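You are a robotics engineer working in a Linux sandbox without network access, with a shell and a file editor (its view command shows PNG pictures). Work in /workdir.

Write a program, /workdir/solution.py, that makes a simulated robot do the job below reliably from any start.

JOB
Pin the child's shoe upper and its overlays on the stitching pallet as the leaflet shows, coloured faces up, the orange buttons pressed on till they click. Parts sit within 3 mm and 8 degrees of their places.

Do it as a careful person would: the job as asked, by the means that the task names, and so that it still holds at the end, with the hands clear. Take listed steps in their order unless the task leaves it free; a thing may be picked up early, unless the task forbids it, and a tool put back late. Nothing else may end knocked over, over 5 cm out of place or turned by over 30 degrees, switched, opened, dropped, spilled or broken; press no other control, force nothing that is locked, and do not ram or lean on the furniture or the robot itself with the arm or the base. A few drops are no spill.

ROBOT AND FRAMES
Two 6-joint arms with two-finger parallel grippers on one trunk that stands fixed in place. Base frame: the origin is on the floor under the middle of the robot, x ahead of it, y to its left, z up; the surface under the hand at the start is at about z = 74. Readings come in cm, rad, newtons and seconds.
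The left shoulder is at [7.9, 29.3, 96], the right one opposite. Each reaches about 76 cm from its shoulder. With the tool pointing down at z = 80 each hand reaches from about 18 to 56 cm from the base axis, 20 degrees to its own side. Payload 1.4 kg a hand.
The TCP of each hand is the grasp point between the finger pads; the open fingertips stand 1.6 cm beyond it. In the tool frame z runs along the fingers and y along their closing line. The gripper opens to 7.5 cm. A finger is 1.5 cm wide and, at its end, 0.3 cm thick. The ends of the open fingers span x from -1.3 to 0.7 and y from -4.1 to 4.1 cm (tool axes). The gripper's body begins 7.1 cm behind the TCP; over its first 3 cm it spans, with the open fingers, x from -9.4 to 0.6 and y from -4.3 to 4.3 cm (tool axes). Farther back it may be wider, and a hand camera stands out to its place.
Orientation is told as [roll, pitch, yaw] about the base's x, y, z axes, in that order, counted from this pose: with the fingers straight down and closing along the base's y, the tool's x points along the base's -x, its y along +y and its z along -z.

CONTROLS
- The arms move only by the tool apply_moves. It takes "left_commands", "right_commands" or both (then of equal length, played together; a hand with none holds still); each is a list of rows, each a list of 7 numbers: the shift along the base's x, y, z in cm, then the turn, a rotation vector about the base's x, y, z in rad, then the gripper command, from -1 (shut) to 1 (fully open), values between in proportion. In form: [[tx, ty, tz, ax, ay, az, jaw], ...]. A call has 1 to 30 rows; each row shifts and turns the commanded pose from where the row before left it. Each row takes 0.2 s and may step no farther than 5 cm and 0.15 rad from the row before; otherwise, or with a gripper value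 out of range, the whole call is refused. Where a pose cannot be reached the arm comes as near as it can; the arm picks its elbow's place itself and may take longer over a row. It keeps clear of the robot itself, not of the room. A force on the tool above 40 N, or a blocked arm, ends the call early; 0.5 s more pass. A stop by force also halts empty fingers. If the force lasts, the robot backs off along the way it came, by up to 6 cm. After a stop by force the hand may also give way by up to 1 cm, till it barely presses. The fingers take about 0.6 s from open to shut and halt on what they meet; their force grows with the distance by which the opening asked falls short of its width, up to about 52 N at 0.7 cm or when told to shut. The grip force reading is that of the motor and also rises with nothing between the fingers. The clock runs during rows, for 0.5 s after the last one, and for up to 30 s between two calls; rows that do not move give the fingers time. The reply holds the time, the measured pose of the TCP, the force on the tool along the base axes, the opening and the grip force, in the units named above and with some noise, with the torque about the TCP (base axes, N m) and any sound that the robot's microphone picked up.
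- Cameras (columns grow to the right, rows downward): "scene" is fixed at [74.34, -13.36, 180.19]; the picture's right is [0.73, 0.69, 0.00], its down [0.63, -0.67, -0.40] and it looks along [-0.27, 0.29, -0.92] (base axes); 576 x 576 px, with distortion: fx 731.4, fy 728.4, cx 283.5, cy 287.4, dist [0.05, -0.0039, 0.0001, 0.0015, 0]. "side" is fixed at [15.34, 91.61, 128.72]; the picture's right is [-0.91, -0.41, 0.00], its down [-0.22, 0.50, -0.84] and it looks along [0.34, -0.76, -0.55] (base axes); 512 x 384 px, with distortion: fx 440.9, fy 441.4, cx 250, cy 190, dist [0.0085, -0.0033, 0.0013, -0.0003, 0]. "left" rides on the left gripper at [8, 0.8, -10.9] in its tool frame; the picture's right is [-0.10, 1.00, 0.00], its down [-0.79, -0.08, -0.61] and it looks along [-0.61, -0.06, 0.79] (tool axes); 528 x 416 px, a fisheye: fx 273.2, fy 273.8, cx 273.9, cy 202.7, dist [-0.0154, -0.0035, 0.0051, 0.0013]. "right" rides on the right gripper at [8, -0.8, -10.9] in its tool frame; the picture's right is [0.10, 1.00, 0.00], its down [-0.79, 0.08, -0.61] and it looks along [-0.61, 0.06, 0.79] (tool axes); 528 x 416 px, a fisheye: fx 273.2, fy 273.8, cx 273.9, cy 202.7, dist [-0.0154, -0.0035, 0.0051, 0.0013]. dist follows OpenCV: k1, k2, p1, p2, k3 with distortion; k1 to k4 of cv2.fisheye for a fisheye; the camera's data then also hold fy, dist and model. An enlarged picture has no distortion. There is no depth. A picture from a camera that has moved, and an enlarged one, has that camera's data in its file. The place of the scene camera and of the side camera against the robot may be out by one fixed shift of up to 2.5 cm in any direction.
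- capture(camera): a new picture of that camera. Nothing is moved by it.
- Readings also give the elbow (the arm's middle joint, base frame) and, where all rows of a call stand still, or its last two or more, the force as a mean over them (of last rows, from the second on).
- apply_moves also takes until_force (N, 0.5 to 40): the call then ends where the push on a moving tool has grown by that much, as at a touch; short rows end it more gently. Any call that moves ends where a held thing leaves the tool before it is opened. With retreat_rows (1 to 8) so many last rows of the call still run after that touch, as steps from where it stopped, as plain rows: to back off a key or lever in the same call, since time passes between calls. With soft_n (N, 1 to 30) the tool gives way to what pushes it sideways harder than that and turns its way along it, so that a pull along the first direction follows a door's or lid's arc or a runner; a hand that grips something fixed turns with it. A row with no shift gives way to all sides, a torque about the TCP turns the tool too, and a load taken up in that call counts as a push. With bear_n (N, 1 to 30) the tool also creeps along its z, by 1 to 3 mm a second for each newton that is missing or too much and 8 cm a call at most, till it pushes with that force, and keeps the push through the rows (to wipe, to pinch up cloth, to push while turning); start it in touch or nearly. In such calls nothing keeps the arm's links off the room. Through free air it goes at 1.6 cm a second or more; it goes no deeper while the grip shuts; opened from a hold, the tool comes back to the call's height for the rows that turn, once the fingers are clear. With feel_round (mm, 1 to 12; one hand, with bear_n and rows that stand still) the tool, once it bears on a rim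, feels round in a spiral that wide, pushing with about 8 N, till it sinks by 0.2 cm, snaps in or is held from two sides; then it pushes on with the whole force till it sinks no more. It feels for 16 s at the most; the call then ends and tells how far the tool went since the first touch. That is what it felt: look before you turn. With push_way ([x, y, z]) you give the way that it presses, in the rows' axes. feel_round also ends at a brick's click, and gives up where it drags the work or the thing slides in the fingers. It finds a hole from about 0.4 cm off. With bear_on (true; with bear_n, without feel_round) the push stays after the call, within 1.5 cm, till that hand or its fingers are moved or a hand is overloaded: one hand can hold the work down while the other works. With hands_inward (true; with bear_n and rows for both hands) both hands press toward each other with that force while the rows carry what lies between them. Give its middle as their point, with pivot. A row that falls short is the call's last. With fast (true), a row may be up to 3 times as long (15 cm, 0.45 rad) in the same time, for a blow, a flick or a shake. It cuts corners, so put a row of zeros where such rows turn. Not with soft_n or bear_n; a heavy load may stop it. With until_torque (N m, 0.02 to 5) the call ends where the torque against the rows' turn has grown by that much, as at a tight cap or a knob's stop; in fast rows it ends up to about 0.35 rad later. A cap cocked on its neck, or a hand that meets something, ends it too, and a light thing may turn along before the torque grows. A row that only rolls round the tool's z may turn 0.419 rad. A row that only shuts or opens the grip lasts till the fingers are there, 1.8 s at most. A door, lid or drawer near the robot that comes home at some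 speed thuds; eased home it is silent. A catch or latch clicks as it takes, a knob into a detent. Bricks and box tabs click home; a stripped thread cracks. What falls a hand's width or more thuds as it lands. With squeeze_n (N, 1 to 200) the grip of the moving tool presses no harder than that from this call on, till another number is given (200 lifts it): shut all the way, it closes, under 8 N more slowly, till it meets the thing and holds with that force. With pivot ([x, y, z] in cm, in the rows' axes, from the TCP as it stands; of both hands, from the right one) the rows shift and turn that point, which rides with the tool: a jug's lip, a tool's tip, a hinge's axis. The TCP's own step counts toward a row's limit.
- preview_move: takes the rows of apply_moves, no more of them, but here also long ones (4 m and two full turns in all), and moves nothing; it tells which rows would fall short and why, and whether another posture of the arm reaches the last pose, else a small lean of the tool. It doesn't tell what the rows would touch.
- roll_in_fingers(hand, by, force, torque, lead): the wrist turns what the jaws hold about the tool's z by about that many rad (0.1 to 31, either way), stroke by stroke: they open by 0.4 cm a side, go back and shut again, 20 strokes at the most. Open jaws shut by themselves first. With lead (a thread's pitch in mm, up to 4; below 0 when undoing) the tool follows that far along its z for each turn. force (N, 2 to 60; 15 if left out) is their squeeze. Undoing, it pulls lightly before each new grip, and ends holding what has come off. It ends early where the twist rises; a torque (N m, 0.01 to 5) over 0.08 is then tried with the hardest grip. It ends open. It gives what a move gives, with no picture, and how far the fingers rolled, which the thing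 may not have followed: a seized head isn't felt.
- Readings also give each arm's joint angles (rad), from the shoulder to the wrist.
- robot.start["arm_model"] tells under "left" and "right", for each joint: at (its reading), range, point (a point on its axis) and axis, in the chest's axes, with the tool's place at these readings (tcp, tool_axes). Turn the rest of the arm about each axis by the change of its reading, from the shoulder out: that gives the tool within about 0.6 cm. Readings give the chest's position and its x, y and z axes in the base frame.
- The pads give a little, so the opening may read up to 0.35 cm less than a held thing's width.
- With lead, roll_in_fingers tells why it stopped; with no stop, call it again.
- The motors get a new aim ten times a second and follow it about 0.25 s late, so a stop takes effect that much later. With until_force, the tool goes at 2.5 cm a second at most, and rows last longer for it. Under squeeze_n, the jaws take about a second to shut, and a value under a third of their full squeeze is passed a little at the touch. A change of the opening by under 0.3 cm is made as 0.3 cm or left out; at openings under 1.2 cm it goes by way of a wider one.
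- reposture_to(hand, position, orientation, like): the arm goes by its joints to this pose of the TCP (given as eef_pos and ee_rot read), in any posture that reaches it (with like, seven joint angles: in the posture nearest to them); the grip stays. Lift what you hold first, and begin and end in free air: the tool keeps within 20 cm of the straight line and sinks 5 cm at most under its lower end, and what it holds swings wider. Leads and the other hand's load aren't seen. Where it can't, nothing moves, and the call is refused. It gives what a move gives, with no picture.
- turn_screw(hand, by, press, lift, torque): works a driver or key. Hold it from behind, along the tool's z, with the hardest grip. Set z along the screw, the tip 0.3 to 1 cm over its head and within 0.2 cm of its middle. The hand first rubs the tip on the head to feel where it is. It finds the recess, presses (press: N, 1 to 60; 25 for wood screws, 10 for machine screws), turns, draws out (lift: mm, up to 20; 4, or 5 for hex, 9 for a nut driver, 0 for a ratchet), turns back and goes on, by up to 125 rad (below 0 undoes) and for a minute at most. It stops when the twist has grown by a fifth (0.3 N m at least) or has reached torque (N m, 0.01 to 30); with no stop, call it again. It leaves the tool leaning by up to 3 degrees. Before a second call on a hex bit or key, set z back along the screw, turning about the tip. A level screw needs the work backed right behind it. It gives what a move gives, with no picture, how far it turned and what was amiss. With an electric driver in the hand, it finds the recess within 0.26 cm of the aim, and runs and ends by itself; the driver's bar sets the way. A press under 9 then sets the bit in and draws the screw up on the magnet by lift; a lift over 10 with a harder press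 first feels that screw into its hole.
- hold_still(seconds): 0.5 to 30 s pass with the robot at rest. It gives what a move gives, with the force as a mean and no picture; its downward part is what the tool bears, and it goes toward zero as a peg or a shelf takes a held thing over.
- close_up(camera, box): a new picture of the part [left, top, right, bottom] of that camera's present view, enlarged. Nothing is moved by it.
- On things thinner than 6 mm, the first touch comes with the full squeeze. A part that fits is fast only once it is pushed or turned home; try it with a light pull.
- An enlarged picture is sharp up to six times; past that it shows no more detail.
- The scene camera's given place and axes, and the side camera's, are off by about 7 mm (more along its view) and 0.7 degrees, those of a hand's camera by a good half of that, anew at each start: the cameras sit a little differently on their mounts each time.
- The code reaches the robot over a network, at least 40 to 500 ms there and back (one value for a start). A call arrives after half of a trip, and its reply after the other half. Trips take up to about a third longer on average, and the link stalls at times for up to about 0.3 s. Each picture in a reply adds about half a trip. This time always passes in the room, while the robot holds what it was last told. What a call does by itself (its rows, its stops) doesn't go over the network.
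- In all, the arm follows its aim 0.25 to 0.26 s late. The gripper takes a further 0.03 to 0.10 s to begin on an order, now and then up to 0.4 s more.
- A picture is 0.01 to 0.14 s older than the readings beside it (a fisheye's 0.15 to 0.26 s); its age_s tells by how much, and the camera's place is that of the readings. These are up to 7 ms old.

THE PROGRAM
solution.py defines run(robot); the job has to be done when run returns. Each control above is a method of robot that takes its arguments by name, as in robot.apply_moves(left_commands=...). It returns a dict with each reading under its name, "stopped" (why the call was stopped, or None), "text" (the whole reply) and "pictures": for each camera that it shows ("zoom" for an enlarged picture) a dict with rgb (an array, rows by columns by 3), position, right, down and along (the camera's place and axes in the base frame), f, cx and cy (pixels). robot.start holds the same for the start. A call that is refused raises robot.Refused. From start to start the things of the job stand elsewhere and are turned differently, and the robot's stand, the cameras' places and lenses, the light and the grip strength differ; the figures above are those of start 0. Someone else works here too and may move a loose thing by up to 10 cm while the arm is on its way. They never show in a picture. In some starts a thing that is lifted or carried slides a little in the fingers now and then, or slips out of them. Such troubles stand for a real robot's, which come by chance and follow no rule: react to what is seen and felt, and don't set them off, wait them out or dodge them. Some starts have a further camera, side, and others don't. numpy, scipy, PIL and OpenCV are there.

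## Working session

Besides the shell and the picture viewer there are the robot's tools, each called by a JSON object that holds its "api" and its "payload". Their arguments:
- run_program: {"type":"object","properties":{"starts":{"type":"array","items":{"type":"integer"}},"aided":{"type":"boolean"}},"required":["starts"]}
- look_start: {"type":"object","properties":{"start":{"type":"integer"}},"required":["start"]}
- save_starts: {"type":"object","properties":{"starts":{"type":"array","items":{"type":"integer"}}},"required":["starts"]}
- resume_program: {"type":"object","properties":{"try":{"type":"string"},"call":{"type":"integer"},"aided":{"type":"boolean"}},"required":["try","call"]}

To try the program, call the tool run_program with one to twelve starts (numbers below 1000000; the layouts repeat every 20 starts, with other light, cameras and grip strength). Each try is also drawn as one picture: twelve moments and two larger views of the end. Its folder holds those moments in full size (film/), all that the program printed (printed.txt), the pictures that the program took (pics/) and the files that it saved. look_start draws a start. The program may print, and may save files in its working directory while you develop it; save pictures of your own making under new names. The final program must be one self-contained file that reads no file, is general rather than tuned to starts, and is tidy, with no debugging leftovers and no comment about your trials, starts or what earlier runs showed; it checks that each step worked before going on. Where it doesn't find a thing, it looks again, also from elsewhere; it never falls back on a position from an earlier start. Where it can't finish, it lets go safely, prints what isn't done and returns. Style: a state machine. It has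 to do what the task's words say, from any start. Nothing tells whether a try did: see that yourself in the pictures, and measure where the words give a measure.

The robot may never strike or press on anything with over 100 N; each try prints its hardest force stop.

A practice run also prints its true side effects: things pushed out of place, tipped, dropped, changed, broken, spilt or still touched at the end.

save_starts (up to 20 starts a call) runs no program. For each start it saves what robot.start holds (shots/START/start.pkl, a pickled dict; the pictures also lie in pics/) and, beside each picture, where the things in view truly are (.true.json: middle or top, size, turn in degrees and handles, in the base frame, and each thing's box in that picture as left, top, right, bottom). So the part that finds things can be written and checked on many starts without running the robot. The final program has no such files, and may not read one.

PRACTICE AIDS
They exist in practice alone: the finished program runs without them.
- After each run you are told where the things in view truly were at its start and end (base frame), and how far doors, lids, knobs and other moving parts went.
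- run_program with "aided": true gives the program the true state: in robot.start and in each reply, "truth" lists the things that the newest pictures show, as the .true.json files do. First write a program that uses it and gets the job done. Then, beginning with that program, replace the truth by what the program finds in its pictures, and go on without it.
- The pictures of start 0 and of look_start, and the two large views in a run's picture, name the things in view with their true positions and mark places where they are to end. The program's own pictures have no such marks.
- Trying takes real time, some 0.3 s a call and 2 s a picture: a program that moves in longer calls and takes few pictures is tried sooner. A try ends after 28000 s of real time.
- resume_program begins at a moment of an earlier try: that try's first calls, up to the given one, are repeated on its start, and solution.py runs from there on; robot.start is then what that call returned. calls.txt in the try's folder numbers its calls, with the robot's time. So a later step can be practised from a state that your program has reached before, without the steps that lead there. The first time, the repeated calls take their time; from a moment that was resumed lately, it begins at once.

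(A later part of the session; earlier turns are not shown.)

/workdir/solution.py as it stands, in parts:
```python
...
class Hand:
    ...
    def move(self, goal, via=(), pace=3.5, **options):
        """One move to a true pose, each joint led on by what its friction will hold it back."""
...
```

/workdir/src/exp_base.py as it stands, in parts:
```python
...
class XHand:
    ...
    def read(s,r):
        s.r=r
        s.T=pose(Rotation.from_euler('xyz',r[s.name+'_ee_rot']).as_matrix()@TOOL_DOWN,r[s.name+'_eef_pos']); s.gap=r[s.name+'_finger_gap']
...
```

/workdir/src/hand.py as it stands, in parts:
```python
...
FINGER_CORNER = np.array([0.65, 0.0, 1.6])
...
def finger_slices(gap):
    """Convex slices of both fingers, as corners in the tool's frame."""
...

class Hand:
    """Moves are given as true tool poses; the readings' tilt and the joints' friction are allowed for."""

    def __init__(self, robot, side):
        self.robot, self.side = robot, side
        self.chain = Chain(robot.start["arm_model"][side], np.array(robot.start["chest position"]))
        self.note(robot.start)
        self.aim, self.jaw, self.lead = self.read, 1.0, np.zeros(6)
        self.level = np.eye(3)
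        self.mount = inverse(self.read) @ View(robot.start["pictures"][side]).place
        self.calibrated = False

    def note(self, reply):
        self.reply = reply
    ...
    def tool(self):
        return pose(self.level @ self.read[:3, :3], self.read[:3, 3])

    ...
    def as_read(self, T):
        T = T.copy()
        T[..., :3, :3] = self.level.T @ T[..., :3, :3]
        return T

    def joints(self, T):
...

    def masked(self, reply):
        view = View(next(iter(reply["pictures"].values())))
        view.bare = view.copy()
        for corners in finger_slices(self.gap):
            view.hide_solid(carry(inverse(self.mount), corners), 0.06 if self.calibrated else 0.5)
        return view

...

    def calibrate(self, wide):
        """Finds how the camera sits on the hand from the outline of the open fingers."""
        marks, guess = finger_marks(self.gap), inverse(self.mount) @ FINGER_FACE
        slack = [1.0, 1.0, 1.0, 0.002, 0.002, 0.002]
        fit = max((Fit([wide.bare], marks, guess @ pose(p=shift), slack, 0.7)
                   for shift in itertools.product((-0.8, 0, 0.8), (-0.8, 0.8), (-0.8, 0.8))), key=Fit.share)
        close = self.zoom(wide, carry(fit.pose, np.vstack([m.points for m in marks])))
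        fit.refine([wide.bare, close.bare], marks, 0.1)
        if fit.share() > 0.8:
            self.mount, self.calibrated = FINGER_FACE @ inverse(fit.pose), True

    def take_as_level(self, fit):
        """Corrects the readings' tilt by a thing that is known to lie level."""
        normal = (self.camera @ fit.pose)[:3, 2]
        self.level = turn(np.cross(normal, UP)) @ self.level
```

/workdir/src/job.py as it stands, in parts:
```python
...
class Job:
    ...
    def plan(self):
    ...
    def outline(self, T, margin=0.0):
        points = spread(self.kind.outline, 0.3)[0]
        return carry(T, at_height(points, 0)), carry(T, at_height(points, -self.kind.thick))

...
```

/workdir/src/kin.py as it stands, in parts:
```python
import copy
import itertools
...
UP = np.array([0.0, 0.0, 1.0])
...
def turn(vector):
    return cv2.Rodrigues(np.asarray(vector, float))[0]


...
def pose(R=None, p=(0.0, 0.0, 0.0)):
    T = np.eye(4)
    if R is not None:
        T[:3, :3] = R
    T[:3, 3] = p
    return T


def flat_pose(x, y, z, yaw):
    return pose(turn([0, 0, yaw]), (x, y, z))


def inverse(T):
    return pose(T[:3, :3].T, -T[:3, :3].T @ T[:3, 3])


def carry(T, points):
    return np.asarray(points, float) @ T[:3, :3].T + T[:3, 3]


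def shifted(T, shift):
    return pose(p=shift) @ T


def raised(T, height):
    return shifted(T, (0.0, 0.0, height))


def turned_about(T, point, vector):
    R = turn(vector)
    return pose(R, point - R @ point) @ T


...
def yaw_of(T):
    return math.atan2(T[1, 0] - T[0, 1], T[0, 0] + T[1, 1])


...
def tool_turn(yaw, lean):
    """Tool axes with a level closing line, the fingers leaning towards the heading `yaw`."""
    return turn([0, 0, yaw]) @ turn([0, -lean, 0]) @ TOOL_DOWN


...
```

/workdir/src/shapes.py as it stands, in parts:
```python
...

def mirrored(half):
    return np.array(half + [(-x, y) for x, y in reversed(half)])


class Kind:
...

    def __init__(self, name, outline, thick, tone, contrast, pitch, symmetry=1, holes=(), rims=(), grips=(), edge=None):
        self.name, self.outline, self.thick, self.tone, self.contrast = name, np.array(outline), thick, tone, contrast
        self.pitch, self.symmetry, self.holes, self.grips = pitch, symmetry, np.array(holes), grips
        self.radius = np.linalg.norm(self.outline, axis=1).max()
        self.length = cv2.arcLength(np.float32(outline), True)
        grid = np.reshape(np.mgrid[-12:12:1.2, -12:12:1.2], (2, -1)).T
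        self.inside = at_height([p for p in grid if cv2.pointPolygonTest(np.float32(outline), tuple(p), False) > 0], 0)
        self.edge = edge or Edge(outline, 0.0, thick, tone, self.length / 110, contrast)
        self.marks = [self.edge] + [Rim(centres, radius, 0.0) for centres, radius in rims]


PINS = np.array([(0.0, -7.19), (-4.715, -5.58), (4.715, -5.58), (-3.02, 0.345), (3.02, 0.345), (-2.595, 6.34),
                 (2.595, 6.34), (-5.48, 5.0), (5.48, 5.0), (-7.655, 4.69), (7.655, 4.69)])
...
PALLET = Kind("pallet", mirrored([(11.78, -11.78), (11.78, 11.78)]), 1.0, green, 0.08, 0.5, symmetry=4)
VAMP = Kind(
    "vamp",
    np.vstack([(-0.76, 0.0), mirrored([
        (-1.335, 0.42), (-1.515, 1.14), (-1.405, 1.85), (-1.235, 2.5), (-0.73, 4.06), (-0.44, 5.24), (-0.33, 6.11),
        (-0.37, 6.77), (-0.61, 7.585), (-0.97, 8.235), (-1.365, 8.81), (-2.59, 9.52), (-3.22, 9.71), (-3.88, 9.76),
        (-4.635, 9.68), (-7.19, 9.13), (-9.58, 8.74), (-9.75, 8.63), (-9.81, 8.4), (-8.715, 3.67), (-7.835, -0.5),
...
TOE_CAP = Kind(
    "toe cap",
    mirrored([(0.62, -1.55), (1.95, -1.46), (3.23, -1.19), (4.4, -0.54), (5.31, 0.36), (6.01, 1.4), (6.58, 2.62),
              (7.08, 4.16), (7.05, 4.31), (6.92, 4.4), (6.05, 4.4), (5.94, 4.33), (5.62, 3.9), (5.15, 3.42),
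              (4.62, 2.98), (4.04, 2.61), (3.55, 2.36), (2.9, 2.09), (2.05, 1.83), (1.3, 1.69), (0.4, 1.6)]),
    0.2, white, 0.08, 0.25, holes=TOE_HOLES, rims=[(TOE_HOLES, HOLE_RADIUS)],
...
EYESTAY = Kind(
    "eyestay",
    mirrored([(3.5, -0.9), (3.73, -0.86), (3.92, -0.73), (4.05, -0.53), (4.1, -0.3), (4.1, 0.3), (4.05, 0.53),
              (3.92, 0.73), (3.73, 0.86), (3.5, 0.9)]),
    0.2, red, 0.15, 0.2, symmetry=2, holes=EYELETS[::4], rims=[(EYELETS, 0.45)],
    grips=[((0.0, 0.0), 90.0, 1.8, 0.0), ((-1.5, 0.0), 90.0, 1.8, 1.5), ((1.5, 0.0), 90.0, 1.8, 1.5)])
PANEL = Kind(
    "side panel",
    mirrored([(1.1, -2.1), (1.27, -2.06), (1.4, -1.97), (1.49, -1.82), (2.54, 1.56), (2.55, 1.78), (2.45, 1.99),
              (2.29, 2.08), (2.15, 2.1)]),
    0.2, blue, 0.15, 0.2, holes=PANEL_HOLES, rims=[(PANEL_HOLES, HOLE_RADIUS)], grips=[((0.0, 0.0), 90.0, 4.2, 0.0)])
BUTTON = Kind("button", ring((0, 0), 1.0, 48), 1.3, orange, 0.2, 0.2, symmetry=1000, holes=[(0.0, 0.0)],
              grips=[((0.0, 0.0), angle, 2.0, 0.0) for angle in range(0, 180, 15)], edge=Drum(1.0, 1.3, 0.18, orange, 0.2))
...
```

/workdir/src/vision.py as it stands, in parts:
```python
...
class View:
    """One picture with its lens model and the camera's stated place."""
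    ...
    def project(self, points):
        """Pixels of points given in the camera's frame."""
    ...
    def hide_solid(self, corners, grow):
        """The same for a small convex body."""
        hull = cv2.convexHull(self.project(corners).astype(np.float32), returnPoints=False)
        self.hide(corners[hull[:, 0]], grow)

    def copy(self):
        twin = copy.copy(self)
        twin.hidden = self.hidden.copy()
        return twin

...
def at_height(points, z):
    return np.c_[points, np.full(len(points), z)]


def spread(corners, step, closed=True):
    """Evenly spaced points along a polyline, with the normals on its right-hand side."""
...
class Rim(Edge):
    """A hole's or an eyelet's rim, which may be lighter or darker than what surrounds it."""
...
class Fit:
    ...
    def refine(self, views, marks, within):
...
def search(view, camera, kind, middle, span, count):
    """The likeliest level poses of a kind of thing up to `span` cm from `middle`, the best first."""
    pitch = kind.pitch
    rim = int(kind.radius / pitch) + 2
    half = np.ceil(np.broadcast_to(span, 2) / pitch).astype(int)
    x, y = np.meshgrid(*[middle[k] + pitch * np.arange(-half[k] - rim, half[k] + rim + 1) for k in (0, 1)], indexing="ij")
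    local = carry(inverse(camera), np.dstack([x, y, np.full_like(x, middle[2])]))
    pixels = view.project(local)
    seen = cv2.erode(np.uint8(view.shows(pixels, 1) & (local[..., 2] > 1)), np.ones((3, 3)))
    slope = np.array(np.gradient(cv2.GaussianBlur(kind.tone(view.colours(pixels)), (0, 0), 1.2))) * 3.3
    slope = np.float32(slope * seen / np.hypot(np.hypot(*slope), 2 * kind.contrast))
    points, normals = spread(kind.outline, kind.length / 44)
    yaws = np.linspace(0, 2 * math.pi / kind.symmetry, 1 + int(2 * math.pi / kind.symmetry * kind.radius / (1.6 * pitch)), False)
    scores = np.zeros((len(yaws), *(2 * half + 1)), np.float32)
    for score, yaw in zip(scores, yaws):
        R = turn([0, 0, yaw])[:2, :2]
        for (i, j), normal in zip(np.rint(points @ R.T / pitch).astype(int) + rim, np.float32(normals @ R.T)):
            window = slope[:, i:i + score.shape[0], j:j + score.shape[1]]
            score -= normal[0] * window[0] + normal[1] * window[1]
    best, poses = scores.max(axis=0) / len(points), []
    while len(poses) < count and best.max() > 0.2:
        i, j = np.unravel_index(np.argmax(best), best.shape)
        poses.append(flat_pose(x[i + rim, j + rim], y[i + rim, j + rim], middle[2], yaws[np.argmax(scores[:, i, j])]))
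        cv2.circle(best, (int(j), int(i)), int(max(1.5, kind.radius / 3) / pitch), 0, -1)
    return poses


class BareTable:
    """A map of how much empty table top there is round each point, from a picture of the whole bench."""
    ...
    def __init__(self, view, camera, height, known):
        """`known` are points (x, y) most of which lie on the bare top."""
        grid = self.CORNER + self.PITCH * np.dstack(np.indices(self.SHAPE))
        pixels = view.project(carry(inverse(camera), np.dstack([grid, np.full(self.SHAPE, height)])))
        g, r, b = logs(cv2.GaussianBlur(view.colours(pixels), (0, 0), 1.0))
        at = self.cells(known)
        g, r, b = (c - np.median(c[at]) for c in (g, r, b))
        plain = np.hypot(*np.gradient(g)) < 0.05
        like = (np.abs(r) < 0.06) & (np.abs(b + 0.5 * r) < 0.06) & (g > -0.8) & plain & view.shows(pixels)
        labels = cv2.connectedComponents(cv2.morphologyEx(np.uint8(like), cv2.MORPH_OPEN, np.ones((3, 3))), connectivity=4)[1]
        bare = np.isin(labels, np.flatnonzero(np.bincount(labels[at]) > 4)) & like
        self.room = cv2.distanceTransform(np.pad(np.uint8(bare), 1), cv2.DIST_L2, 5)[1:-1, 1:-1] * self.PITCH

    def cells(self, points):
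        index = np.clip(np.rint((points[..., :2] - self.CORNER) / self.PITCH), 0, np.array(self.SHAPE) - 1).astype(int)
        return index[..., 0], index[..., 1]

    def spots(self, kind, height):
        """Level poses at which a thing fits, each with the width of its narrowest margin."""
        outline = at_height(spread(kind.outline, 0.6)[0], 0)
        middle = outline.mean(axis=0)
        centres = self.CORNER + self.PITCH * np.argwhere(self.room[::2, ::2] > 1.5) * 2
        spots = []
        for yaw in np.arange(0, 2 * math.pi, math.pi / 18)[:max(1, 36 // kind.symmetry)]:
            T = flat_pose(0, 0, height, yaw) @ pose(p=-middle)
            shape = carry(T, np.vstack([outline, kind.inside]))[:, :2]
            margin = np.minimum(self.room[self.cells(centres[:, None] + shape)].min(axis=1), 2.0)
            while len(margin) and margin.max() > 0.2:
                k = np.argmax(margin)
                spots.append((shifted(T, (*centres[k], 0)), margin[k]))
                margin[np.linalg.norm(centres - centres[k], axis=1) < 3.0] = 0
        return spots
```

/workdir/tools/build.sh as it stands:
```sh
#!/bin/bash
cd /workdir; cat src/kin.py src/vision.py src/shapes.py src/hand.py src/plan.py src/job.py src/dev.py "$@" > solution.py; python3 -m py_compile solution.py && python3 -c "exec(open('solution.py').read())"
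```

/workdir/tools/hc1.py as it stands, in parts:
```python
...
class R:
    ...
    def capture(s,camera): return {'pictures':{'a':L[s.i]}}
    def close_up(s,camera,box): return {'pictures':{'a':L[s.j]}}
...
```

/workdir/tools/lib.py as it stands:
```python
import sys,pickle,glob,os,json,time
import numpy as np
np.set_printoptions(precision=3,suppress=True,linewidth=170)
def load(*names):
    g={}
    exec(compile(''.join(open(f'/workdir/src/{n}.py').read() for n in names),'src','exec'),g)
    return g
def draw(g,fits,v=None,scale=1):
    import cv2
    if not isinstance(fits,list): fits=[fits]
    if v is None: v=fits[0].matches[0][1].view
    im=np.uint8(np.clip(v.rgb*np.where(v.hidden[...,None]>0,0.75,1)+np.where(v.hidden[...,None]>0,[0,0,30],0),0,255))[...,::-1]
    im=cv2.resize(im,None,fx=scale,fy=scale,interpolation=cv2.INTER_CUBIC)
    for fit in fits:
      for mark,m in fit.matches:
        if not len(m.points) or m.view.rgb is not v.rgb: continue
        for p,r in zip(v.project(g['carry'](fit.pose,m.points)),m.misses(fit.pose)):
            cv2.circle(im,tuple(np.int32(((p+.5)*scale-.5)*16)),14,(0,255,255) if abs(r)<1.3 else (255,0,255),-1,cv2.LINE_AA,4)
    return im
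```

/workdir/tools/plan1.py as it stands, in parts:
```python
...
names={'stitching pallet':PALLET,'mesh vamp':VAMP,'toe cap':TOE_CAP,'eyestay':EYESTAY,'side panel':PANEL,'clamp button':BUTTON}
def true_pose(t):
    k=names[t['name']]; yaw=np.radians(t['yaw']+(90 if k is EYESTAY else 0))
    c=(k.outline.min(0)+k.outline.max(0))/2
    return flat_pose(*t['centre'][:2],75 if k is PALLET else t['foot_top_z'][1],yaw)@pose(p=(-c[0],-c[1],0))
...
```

View /tmp/m.png

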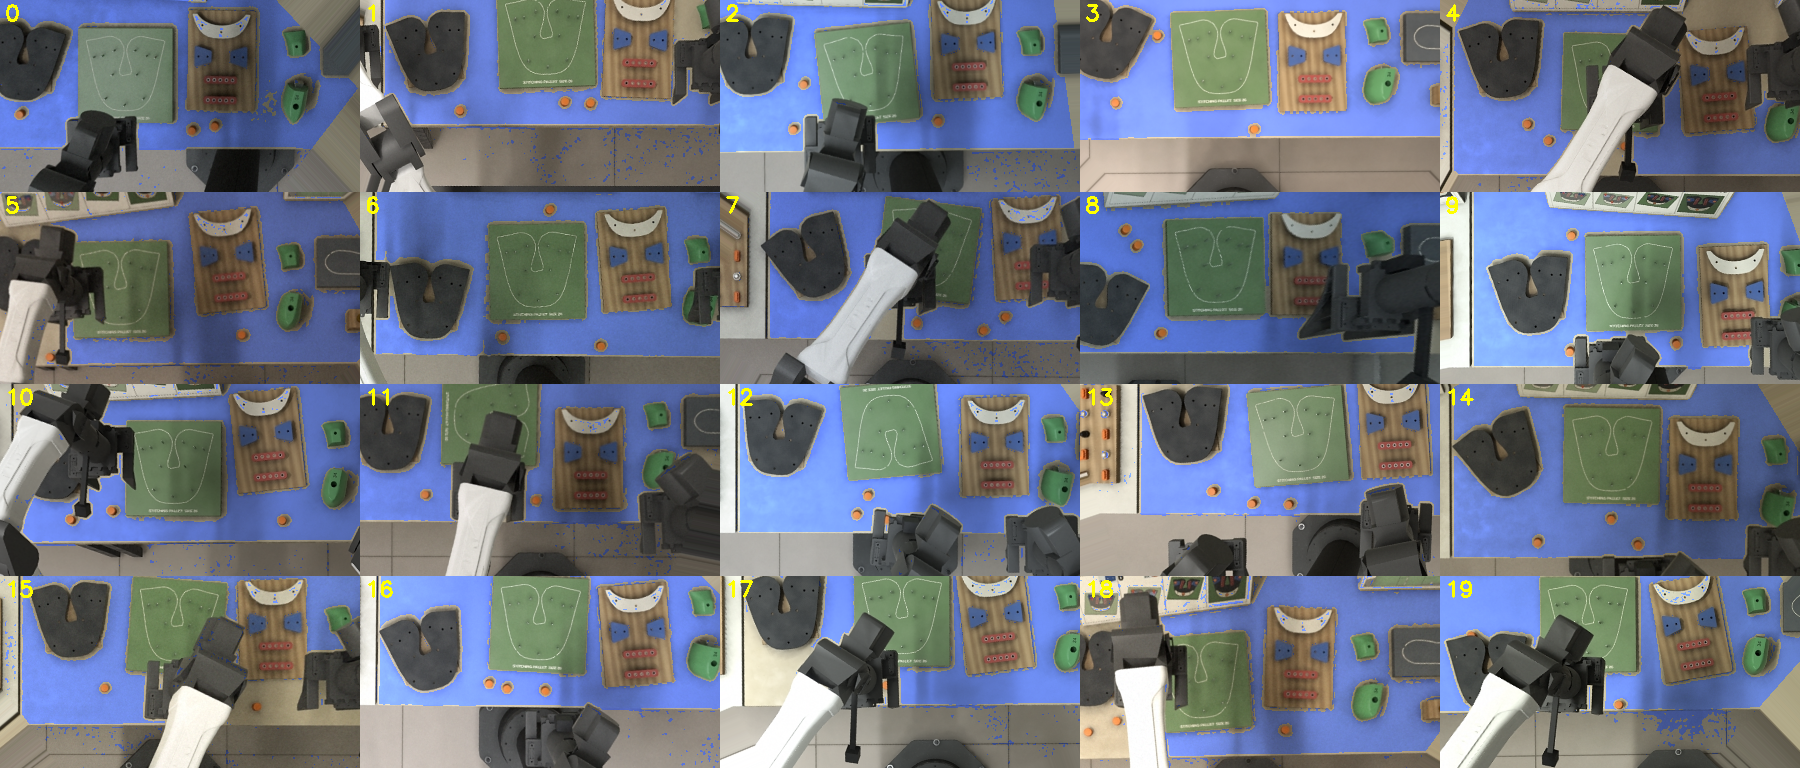

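```bash
cd /workdir && cp -r src src_bak1 && python3 - <<'E'
import re
p='src/vision.py'; s=open(p).read()
old=s[s.index("        labels = cv2.connectedComponents"):]
new='''        labels = cv2.connectedComponents(cv2.morphologyEx(np.uint8(like), cv2.MORPH_OPEN, np.ones((3, 3))), connectivity=4)[1]
        bare = np.isin(labels, np.flatnonzero(np.bincount(labels[at]) > 4)) & (labels > 0)
        self.map = cv2.distanceTransform(np.pad(np.uint8(bare), 1), cv2.DIST_L2, 5)[1:-1, 1:-1] * self.PITCH

    def cells(self, points):
        index = np.clip(np.rint((points[..., :2] - self.CORNER) / self.PITCH), 0, np.array(self.SHAPE) - 1).astype(int)
        return index[..., 0], index[..., 1]

    def room(self, points):
        """The least distance from the points in each row to anything but bare table."""
        return self.map[self.cells(points)].min(axis=-1)

    def spots(self, kind, height, near, within):
        """Level poses, up to `within` cm from a point, at which a thing fits."""
        shape = np.vstack([at_height(spread(kind.outline, 0.6)[0], 0), kind.inside])
        centres = self.CORNER + self.PITCH * np.argwhere(self.map[::2, ::2] > 0) * 2
        centres = centres[np.linalg.norm(centres - near, axis=1) < within]
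        spots = []
        for yaw in np.arange(0, 2 * math.pi, math.pi / 18):
            T = flat_pose(0, 0, height, yaw) @ pose(p=-shape.mean(axis=0))
            margin = self.room(centres[:, None] + carry(T, shape)[:, :2])
            while len(margin) and margin.max() > 0.2:
                k = np.argmax(margin)
                spots.append(shifted(T, (*centres[k], 0)))
                margin[np.linalg.norm(centres - centres[k], axis=1) < 3.0] = 0
        return spots


class Camera:
    """One of the robot's cameras, fixed at the pose `camera`."""

    def __init__(self, robot, name):
        self.robot, self.name = robot, name

    def view(self, reply):
        return View(next(iter(reply["pictures"].values())))

    def look(self):
        return self.view(self.robot.capture(camera=self.name))

    def zoom(self, wide, points):
        """An enlarged picture of points given in the camera's frame."""
        pixels = wide.project(points)
        half = min(max(44, 0.55 * np.ptp(pixels, axis=0).max() + 10), wide.size.min() / 2)
        middle = np.clip((pixels.min(axis=0) + pixels.max(axis=0)) / 2, half, wide.size - half)
        return self.view(self.robot.close_up(camera=self.name, box=[int(v) for v in (*(middle - half), *(middle + half))]))

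    def sharpen(self, wide, fit, kind):
        """Refines a fit in an enlarged picture; returns both pictures."""
        views = [wide, self.zoom(wide, carry(fit.pose, np.vstack(kind.rims)))]
        fit.refine(views, kind.marks, 0.15)
        return views
'''
s=s.replace(old,new); open(p,'w').write(s)

p='src/kin.py'; s=open(p).read()
s=s.replace('''def carry(T, points):
    return np.asarray(points, float) @ T[:3, :3].T + T[:3, 3]
''','''def carry(T, points):
    return np.asarray(points, float) @ T[:3, :3].T + T[:3, 3]


def carry_all(poses, points):
    return points @ np.swapaxes(poses[:, :3, :3], 1, 2) + poses[:, None, :3, 3]
''')
open(p,'w').write(s)

p='src/shapes.py'; s=open(p).read()
s=s.replace('''holes=(), rims=(), grips=(), edge=None):''','''holes=(), eyes=(), grips=(), edge=None):''')
s=s.replace('''        self.marks = [self.edge] + [Rim(centres, radius, 0.0) for centres, radius in rims]
''','''        self.marks = [self.edge] + [Rim(centres, radius, 0.0) for centres, radius in eyes]
        self.rims = [at_height(spread(outline, 0.3)[0], z) for z in (0.0, -thick)]

    def covers(self, place, other):
        """Whether a thing of this kind at one place leaves no room for the middle of another."""
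        point = (inverse(place) @ other)[:2, 3]
        return cv2.pointPolygonTest(np.float32(self.outline), tuple(point), True) > -0.6

    def alike(self, place):
        """The poses in which the thing looks just as it does at this place."""
        return [place @ flat_pose(0, 0, 0, 2 * math.pi * k / self.symmetry) for k in range(self.symmetry)]

    def nearest_alike(self, place, like):
        turned = yaw_of(inverse(place) @ like)
        step = 2 * math.pi / self.symmetry
        return place @ flat_pose(0, 0, 0, turned if self.symmetry == ROUND else step * round(turned / step))
''')
s=s.replace("rims=[","eyes=[").replace("symmetry=1000","symmetry=ROUND")
s=s.replace('''def mirrored(half):''','''ROUND = 24


def mirrored(half):''')
s=s.replace("self.pitch, self.symmetry, self.holes, self.grips = pitch, symmetry, np.array(holes), grips","self.pitch, self.symmetry, self.grips = pitch, symmetry, grips\n        self.holes = at_height(np.reshape(holes, (-1, 2)), -thick)")
open(p,'w').write(s)

p='src/hand.py'; s=open(p).read()
s=s.replace('''class Hand:
    """Moves are given as true tool poses; the readings' tilt and the joints' friction are allowed for."""

    def __init__(self, robot, side):
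        self.robot, self.side = robot, side
''','''class Hand(Camera):
    """Moves are given as true tool poses; the readings' tilt and shift and the joints' friction are allowed for."""

    def __init__(self, robot, side):
        super().__init__(robot, side)
''').replace("self.side","self.name")
s=s.replace("self.level = np.eye(3)\n","self.level, self.bias = np.eye(3), np.zeros(3)\n")
s=s.replace("pose(self.level @ self.read[:3, :3], self.read[:3, 3])","pose(self.level @ self.read[:3, :3], self.read[:3, 3] - self.bias)")
s=s.replace("        T[..., :3, :3] = self.level.T @ T[..., :3, :3]\n","        T[..., :3, :3] = self.level.T @ T[..., :3, :3]\n        T[..., :3, 3] += self.bias\n")
old=s[s.index("    def masked(self, reply):"):s.index("    def calibrate(")]
s=s.replace(old,'''    def view(self, reply):
        view = super().view(reply)
        view.bare = view.copy()
        for corners in finger_slices(self.gap):
            view.hide_solid(carry(inverse(self.mount), corners), 0.06 if self.calibrated else 0.5)
        return view

''')
old=s[s.index("    def take_as_level("):]
s=s.replace(old,'''    def anchor(self, seen, place):
        """Corrects the readings by a level thing at a known place, which the camera sees at the pose `seen`."""
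        self.level = turn(np.cross((self.camera @ seen)[:3, 2], UP)) @ self.level
        off = (self.camera @ seen - place)[:3, 3]
        self.bias = self.bias + off * (1 if np.linalg.norm(off[:2]) < (2.5 if self.anchored else 5.0) else UP)
        self.anchored = True
''')
s=s.replace("        self.calibrated = False\n","        self.calibrated = self.anchored = False\n")
open(p,'w').write(s)
p='src/vision.py'; s=open(p).read()
s=s.replace("1 + int(2 * math.pi / kind.symmetry * kind.radius / (1.6 * pitch))","1 + int(2 * math.pi / kind.symmetry * kind.radius / (1.6 * pitch))")
open(p,'w').write(s)
E
cat > src/plan.py <<'E'


# ---------------------------------------------------------------- choosing an arm, a grip and a way to the seat

def seat_between(first, second, z, turned=0.0):
    along = PINS[second] - PINS[first]
    return flat_pose(*(PINS[first] + along / 2), z, math.atan2(along[1], along[0]) + turned)


LAYER = VAMP.thick + PANEL.thick
STAGES = [(VAMP, [flat_pose(0, 0, VAMP.thick, 0)]),
          (TOE_CAP, [flat_pose(*PINS[0], LAYER, 0)]),
          (EYESTAY, [seat_between(3, 5, LAYER), seat_between(4, 6, LAYER)]),
          (PANEL, [seat_between(7, 9, LAYER, -math.pi / 2), seat_between(8, 10, LAYER, -math.pi / 2)]),
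          (BUTTON, [flat_pose(*PINS[k], LAYER + BUTTON.thick, 0) for k in (0, 9, 10)])]
LEANS = {0: 0.0, 10: 0.1, 20: 0.4, 28: 1.0, 36: 2.5, 41: 5.0}
HOVER, REGRIP, NEVER = 6.0, 5.0, 1000.0


class Hold:
    """One way for one hand to pinch a kind of thing; `tool` is the tool's pose in the thing's frame."""

    def __init__(self, hand, kind, grip, flip, lean):
        middle, heading, self.width, cost = grip
        self.hand, self.lean, self.cost = hand, lean, cost + LEANS[lean]
        self.dip = {VAMP: 0.55, BUTTON: 0.9}.get(kind, 0.45)
        yaw = math.radians(heading - 90 + 180 * flip)
        R = tool_turn(yaw, math.radians(lean))
        ahead = np.interp(lean, [0, 10, 20, 30, 40], [0.75, 0.7, 0.65, 0.55, 0.4] if kind is BUTTON else [0.7, 0.65, 0.45, 0.25, 0.1])
        grip = flat_pose(*middle, -self.dip, yaw)
        self.tool = pose(R, carry(grip, (-ahead, 0, 0)) - R @ FINGER_CORNER)
        self.fingers = carry(grip, [(x - ahead, side * (self.width / 2 + 0.8), 0) for x in (0, 0.7, 1.4) for side in (-1, 1)])

    def strain(self, places):
        """For each place of the thing, a cost that grows as the arm nears its limits."""
        tools = places @ self.tool
        room = np.minimum(self.hand.room(tools), self.hand.room(raised(tools, HOVER)) + 0.3)
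        return np.where(room > 0.4, 4 / np.maximum(room, 0.4), NEVER)

    def crowding(self, places, pallet):
        """For each place, a cost for fingers that come down on a pin or on the pallet's edge."""
        local = inverse(pallet) @ places
        fingers = carry_all(local, self.fingers)[..., :2]
        half = PALLET.outline.max()
        pin = np.linalg.norm(fingers[:, :, None] - PINS, axis=-1).min(axis=(1, 2)) < 0.9
        edge = (np.abs(local[:, :2, 3]).max(axis=1) > half) & (np.abs(fingers).max(axis=2).min(axis=1) < half + 0.4)
        return 8.0 * (pin | edge)


def holds_of(hands, kind):
    return [Hold(hand, kind, grip, flip, lean) for hand in hands for grip in kind.grips for flip in (0, 1) for lean in LEANS]


Move = collections.namedtuple("Move", "cost place hold goal seat")


def cheapest_move(kind, holds, places, seats, pallet, spots, awkward):
    """The next move of one of the things at `places`: onto a seat or, where a new grip is needed, to one of the spots.

    `awkward` has a further cost for each hold at each spot.
    """
    def costs(poses):
        return np.array([hold.strain(np.array(poses)) + hold.crowding(np.array(poses), pallet) for hold in holds])

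    own = np.array([hold.cost for hold in holds])
    take = own[:, None] + costs(places)
    rest = costs(spots) + awkward if len(spots) else np.full((len(holds), 1), NEVER)
    moves = {}
    for j, seat in enumerate(seats):
        goals = kind.alike(pallet @ seat)
        pin = own[:, None] + 1.5 * costs(goals)
        onward = pin.min(axis=1)
        for _ in range(2):
            put = rest + REGRIP + ((own + onward)[:, None] + rest).min(axis=0)
            onward = np.minimum(onward, put.min(axis=1))
        for i, place in enumerate(places):
            h = np.argmin(take[:, i] + onward)
            goal, to = (goals[np.argmin(pin[h])], seat) if pin[h].min() <= put[h].min() else (spots[np.argmin(put[h])], None)
            moves[i, j] = Move(min(take[h, i] + onward[h], NEVER), place, holds[h], goal, to)
    pairings = ([moves[pair] for pair in enumerate(order)] for order in itertools.permutations(range(len(seats)), len(places)))
    return min(min(pairings, key=lambda pairing: sum(move.cost for move in pairing)), key=lambda move: move.cost)
E
sed -i 's/^import copy$/import collections\nimport copy/' src/kin.py
cat > tools/plan3.py <<'E'
from plan1 import *
def awk(kind,holds,B,spots):
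    S=np.array(spots); m=B.room(carry_all(S,kind.rims[0]))
    return np.array([np.where(B.room(carry_all(S,h.fingers))>0.4,0,NEVER) for h in holds])+0.6/np.clip(m,0.25,2)
for s in map(int,sys.argv[1:]):
    r=R(); r.start=pickle.load(open(f'shots/{s}/start.pkl','rb')); tr=json.load(open(f'shots/{s}/pics/000_scene.true.json'))['things']
    hands=[Hand(r,k) for k in('left','right')]
    th=[(names[t['name']],true_pose(t)) for t in tr if t['name'] in names]
    pal=[p for k,p in th if k is PALLET][0]
    # bare map from truth boxes
    B=BareTable.__new__(BareTable); v=View(r.start['pictures']['scene'])
    grid=B.CORNER+B.PITCH*np.dstack(np.indices(B.SHAPE)); free=np.ones(B.SHAPE,np.uint8)
    edge={0:30,1:34.5,2:29.5,3:33.5,4:28,5:22,6:22,7:27,8:29,9:22,10:29.5,11:33,12:29,13:33,14:23,15:29,16:33,17:34,18:26,19:31}[s]
    free[grid[...,0]<edge]=0
    for t in tr:
        if t['foot_top_z'][0]>77 or t['foot_top_z'][1]<74.05: continue
        q=(grid-t['centre'][:2])@turn([0,0,np.radians(t['yaw'])])[:2,:2]
        sz=np.array(t['size'][:2])/2*(0.75 if t['name']=='mesh vamp' else 1)+0.7
        free[np.all(np.abs(q)<sz,axis=-1)]=0
    B.map=cv2.distanceTransform(np.pad(free,1),cv2.DIST_L2,5)[1:-1,1:-1]*B.PITCH
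    out=[]; t0=time.time()
    for kind,seats in STAGES:
        H=holds_of(hands,kind); src=[p for k,p in th if k is kind]; seats=list(seats)
        if kind is VAMP:
            spots=[turned_about(src[0],src[0][:3,3],(0,0,a)) for a in np.radians(np.arange(10,360,10))]; A=0
        else:
            spots=B.spots(kind,74+kind.thick,(pal[0,3]-8,pal[1,3]/2),26); A=awk(kind,H,B,spots) if spots else 0
        n=0
        while src and n<7:
            n+=1
            m=cheapest_move(kind,H,src,seats,pal,spots,A)
            out.append('%s:%s%d/%.0f'%(kind.name[:2],m.hold.hand.name[0],m.hold.lean,m.cost)+('' if m.seat is not None else '>(%.0f,%.0f)'%tuple(m.goal[:2,3])))
            src=[p for p in src if p is not m.place]
            if m.cost>=NEVER: break
            if m.seat is None: src.append(m.goal)
            else: seats=[q for q in seats if q is not m.seat]
    print(s,' '.join(out),'%.0fs'%(time.time()-t0))
E
python3 tools/plan3.py $(seq 0 19)
```

```text
Still running in the background as job /tmp/bash_jobs.1000/9b34eaf00d47 (pid 2525).
```

```bash
cat /tmp/bash_jobs.1000/9b34eaf00d47/stdout /tmp/bash_jobs.1000/9b34eaf00d47/stderr; top -bn1 | head -12
```

```text
top - 21:14:54 up  1:45,  0 users,  load average: 1.08, 0.92, 0.57
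Tasks: 82 total, 2 running, 80 sleep, 0 d-sleep, 0 stopped, 0 zombie
%Cpu(s): 53.5 us,  4.7 sy,  0.0 ni, 41.9 id,  0.0 wa,  0.0 hi,  0.0 si,  0.0 st 
MiB Mem :   3984.7 total,   3729.8 free,    321.1 used,    115.2 buff/cache     
MiB Swap:      0.0 total,      0.0 free,      0.0 used.   3663.6 avail Mem 

  PID USER      PR  NI    VIRT    RES    SHR S  %CPU  %MEM     TIME+ COMMAND
 2533 agent     20   0  500200 114436  47628 R  95.0   2.8   9:46.46 python3.13
  444 root      20   0   22124  16356   5496 S   9.5   0.4   1:45.37 python3.13
    1 root      10 -10   67708  13260   9888 S   4.7   0.3   1:01.99 process_a+
 2554 agent     20   0    8484   5588   3332 R   4.7   0.1   0:00.02 top
    2 root      20   0       0      0      0 S   0.0   0.0   0:00.01 kthreadd
```

```bash
kill -- -$(cat /tmp/bash_jobs.1000/9b34eaf00d47/pid); cd /workdir; timeout 200 python3 -m cProfile -s tottime tools/plan3.py 0 | head -22 | cut -c1-220
```

```text
0 va:l10/2 to:l41/15 ey:l10/2 ey:l20/2 si:l20/3 si:l36/7 bu:l10/1 bu:l10/2 bu:l10/2 28s
         1469109 function calls (1453906 primitive calls) in 30.103 seconds

   Ordered by: internal time

   ncalls  tottime  percall  cumtime  percall filename:lineno(function)
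    46585    5.895    0.000    5.895    0.000 {method 'reduce' of 'numpy.ufunc' objects}
    10130    5.087    0.001    6.673    0.001 src:111(_shape)
     5064    4.577    0.001   11.584    0.002 src:909(crowding)
    11550    2.341    0.000    2.341    0.000 {built-in method numpy.array}
    10128    1.459    0.000    1.537    0.000 src:760(as_read)
     5716    0.975    0.000    1.029    0.000 src:49(carry_all)
     7506    0.768    0.000    4.744    0.001 _linalg.py:2623(norm)
     5064    0.756    0.000   10.947    0.002 src:903(strain)
      796    0.670    0.001    1.097    0.001 src:566(cells)
    21060    0.633    0.000    0.633    0.000 _methods.py:98(_clip)
        4    0.619    0.155    2.148    0.537 src:574(spots)
     7440    0.537    0.000    0.706    0.000 src:53(shifted)
    10128    0.473    0.000    7.964    0.001 src:142(margin)
    10153    0.380    0.000    0.419    0.000 shape_base.py:380(stack)
    10128    0.312    0.000    6.984    0.001 src:127(solve)
    67/64    0.257    0.004    0.271    0.004 {built-in method _imp.create_dynamic}
```

```bash
cd /workdir && python3 - <<'E'
p='src/plan.py'; s=open(p).read()
s=s.replace('''def cheapest_move(kind, holds, places, seats, pallet, spots, awkward):''','''def cheapest_move(kind, holds, places, seats, pallet, spots=(), awkward=0.0):''')
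s=s.replace('''    def costs(poses):
        return np.array([hold.strain(np.array(poses)) + hold.crowding(np.array(poses), pallet) for hold in holds])
''','''    def costs(poses):
        poses = np.array(poses)
        return np.array([hold.strain(poses) + hold.crowding(poses, pallet) for hold in holds])
''')
s=s.replace("rest = costs(spots) + awkward if len(spots)","rest = np.array([hold.strain(spots) for hold in holds]) + awkward if len(spots)")
open(p,'w').write(s)
p='src/vision.py'; s=open(p).read()
s=s.replace("np.arange(0, 2 * math.pi, math.pi / 18):\n            T = flat_pose(0, 0, height, yaw) @ pose(p=-shape","np.arange(0, 2 * math.pi, math.pi / 12):\n            T = flat_pose(0, 0, height, yaw) @ pose(p=-shape")
s=s.replace("axis=1) < 3.0] = 0\n        return spots","axis=1) < 3.5] = 0\n        return np.reshape(spots, (-1, 4, 4))")
open(p,'w').write(s)
p='tools/plan3.py'; s=open(p).read()
s=s[:s.index("        if kind is VAMP:")]+'''        n=0
        while src and n<7:
            n+=1
            m=cheapest_move(kind,H,src,seats,pal)
            if m.cost>9:
                if kind is VAMP:
                    spots=np.array([turned_about(src[0],src[0][:3,3],(0,0,a)) for a in np.radians(np.arange(10,360,10))]); A=0
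                else:
                    spots=B.spots(kind,74+kind.thick,(pal[0,3]-8,pal[1,3]/2),24); A=awk(kind,H,B,spots) if len(spots) else 0
                m=cheapest_move(kind,H,src,seats,pal,spots,A)
'''+s[s.index("            out.append('%s:%s"):]
s=s.replace("-t0))\n","-t0),flush=True)\n")
open(p,'w').write(s)
E
(timeout 500 python3 tools/plan3.py $(seq 0 9) > /tmp/a.txt &  timeout 500 python3 tools/plan3.py $(seq 10 19) > /tmp/b.txt; wait); cat /tmp/a.txt /tmp/b.txt
```

```text
0 va:l10/2 to:l41/15 ey:l10/2 ey:l20/2 si:l20/3 si:l36/7 bu:l10/1 bu:l10/2 bu:l10/2 6s
1 va:l20/2 to:r36/8 ey:l36/7 ey:r36/9 si:r36/10 si:r20/12>(38,-10) si:l28/4 bu:l10/2 bu:l28/3 bu:r36/7 5s
2 va:l10/2 to:r41/15 ey:l20/3 ey:l36/7 si:r0/10>(33,-7) si:l20/2 si:r36/12>(33,-7) si:l10/2 bu:l0/1 bu:l10/2 bu:l20/2 7s
3 va:l20/2 to:r36/14>(37,-4) to:l10/2 ey:l20/3 ey:l28/5 si:l36/8 si:r20/10>(37,-0) si:l20/2 bu:l10/1 bu:l20/2 bu:l28/4 7s
4 va:l10/2 to:r20/4 ey:l20/3 ey:l28/4 si:l28/5 si:r0/9>(31,-3) si:l10/2 bu:l0/1 bu:l10/2 bu:l20/2 5s
5 va:l10/1 to:r36/11 ey:l10/2 ey:l20/2 si:l20/3 si:l36/7 bu:l0/1 bu:l10/2 bu:l0/2 7s
6 va:l10/1 to:r20/4 ey:l20/3 ey:l28/4 si:r28/4 si:r10/8>(26,1) si:l10/1 bu:l0/1 bu:l10/2 bu:l28/4 4s
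7 va:l20/2 to:r28/5 ey:r28/4 ey:r36/9 si:r28/4 si:r10/10>(31,-6) si:l28/3 bu:l10/2 bu:r20/3 bu:l20/3 5s
8 va:l10/2 to:r36/14>(33,0) to:l0/1 ey:l10/2 ey:l20/2 si:l20/3 si:l36/7 bu:l0/1 bu:l20/2 bu:l20/3 6s
9 va:l10/1 to:r10/2 ey:r20/3 ey:l28/4 si:r20/3 si:r10/8>(26,2) si:l10/2 bu:l0/2 bu:l20/2 bu:r20/2 5s
10 va:l10/2 to:r36/13 ey:l28/4 ey:r28/7 si:r28/7 si:r28/11>(33,-5) si:l10/2 bu:l0/1 bu:l10/2 bu:l20/3 6s
11 va:l20/3 to:r36/17>(37,16) to:l20/3 ey:l0/3 ey:r10/1000 si:l20/3 si:r10/1000 bu:l10/2 bu:l20/3 bu:l36/7 7s
12 va:l10/9>(52,41) va:l20/2 to:r28/18>(36,-1) to:l28/8 ey:l28/4 ey:l36/7 si:r28/4 si:r20/9>(36,5) si:l10/2 bu:l0/2 bu:l20/2 bu:l28/4 7s
13 va:l20/3 to:r36/13 ey:r28/5 ey:r36/9 si:r28/7 si:r0/12>(37,-8) si:l28/4 bu:l20/2 bu:l28/3 bu:r28/4 7s
14 va:l10/2 to:r28/4 ey:l20/2 ey:l28/3 si:l28/4 si:r10/9>(27,-5) si:l20/2 bu:l10/1 bu:l0/2 bu:l20/3 5s
15 va:l20/2 to:r36/10 ey:l28/4 ey:l36/8 si:r20/11>(35,6) si:l20/3 si:r20/11>(33,6) si:l28/4 bu:l10/1 bu:l20/3 bu:l28/5 7s
16 va:l20/2 to:r36/10 ey:l28/4 ey:l36/8 si:r10/10>(37,3) si:l20/3 si:l36/11 bu:l10/1 bu:l20/3 bu:l36/7 6s
17 va:l20/3 to:r36/13 ey:l36/8 ey:r36/11 si:r0/12>(38,-9) si:l28/4 si:r41/14 bu:l10/2 bu:l28/4 bu:r36/1000 9s
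18 va:l10/1 to:r36/8 ey:l10/2 ey:l20/2 si:l20/2 si:l28/5 bu:l0/1 bu:l0/1 bu:l10/1 4s
19 va:l20/2 to:r36/17>(34,-6) to:l10/2 ey:l28/4 ey:l28/5 si:l36/7 si:r0/12>(36,3) si:l20/3 bu:l10/1 bu:l20/3 bu:l28/5 6s
```

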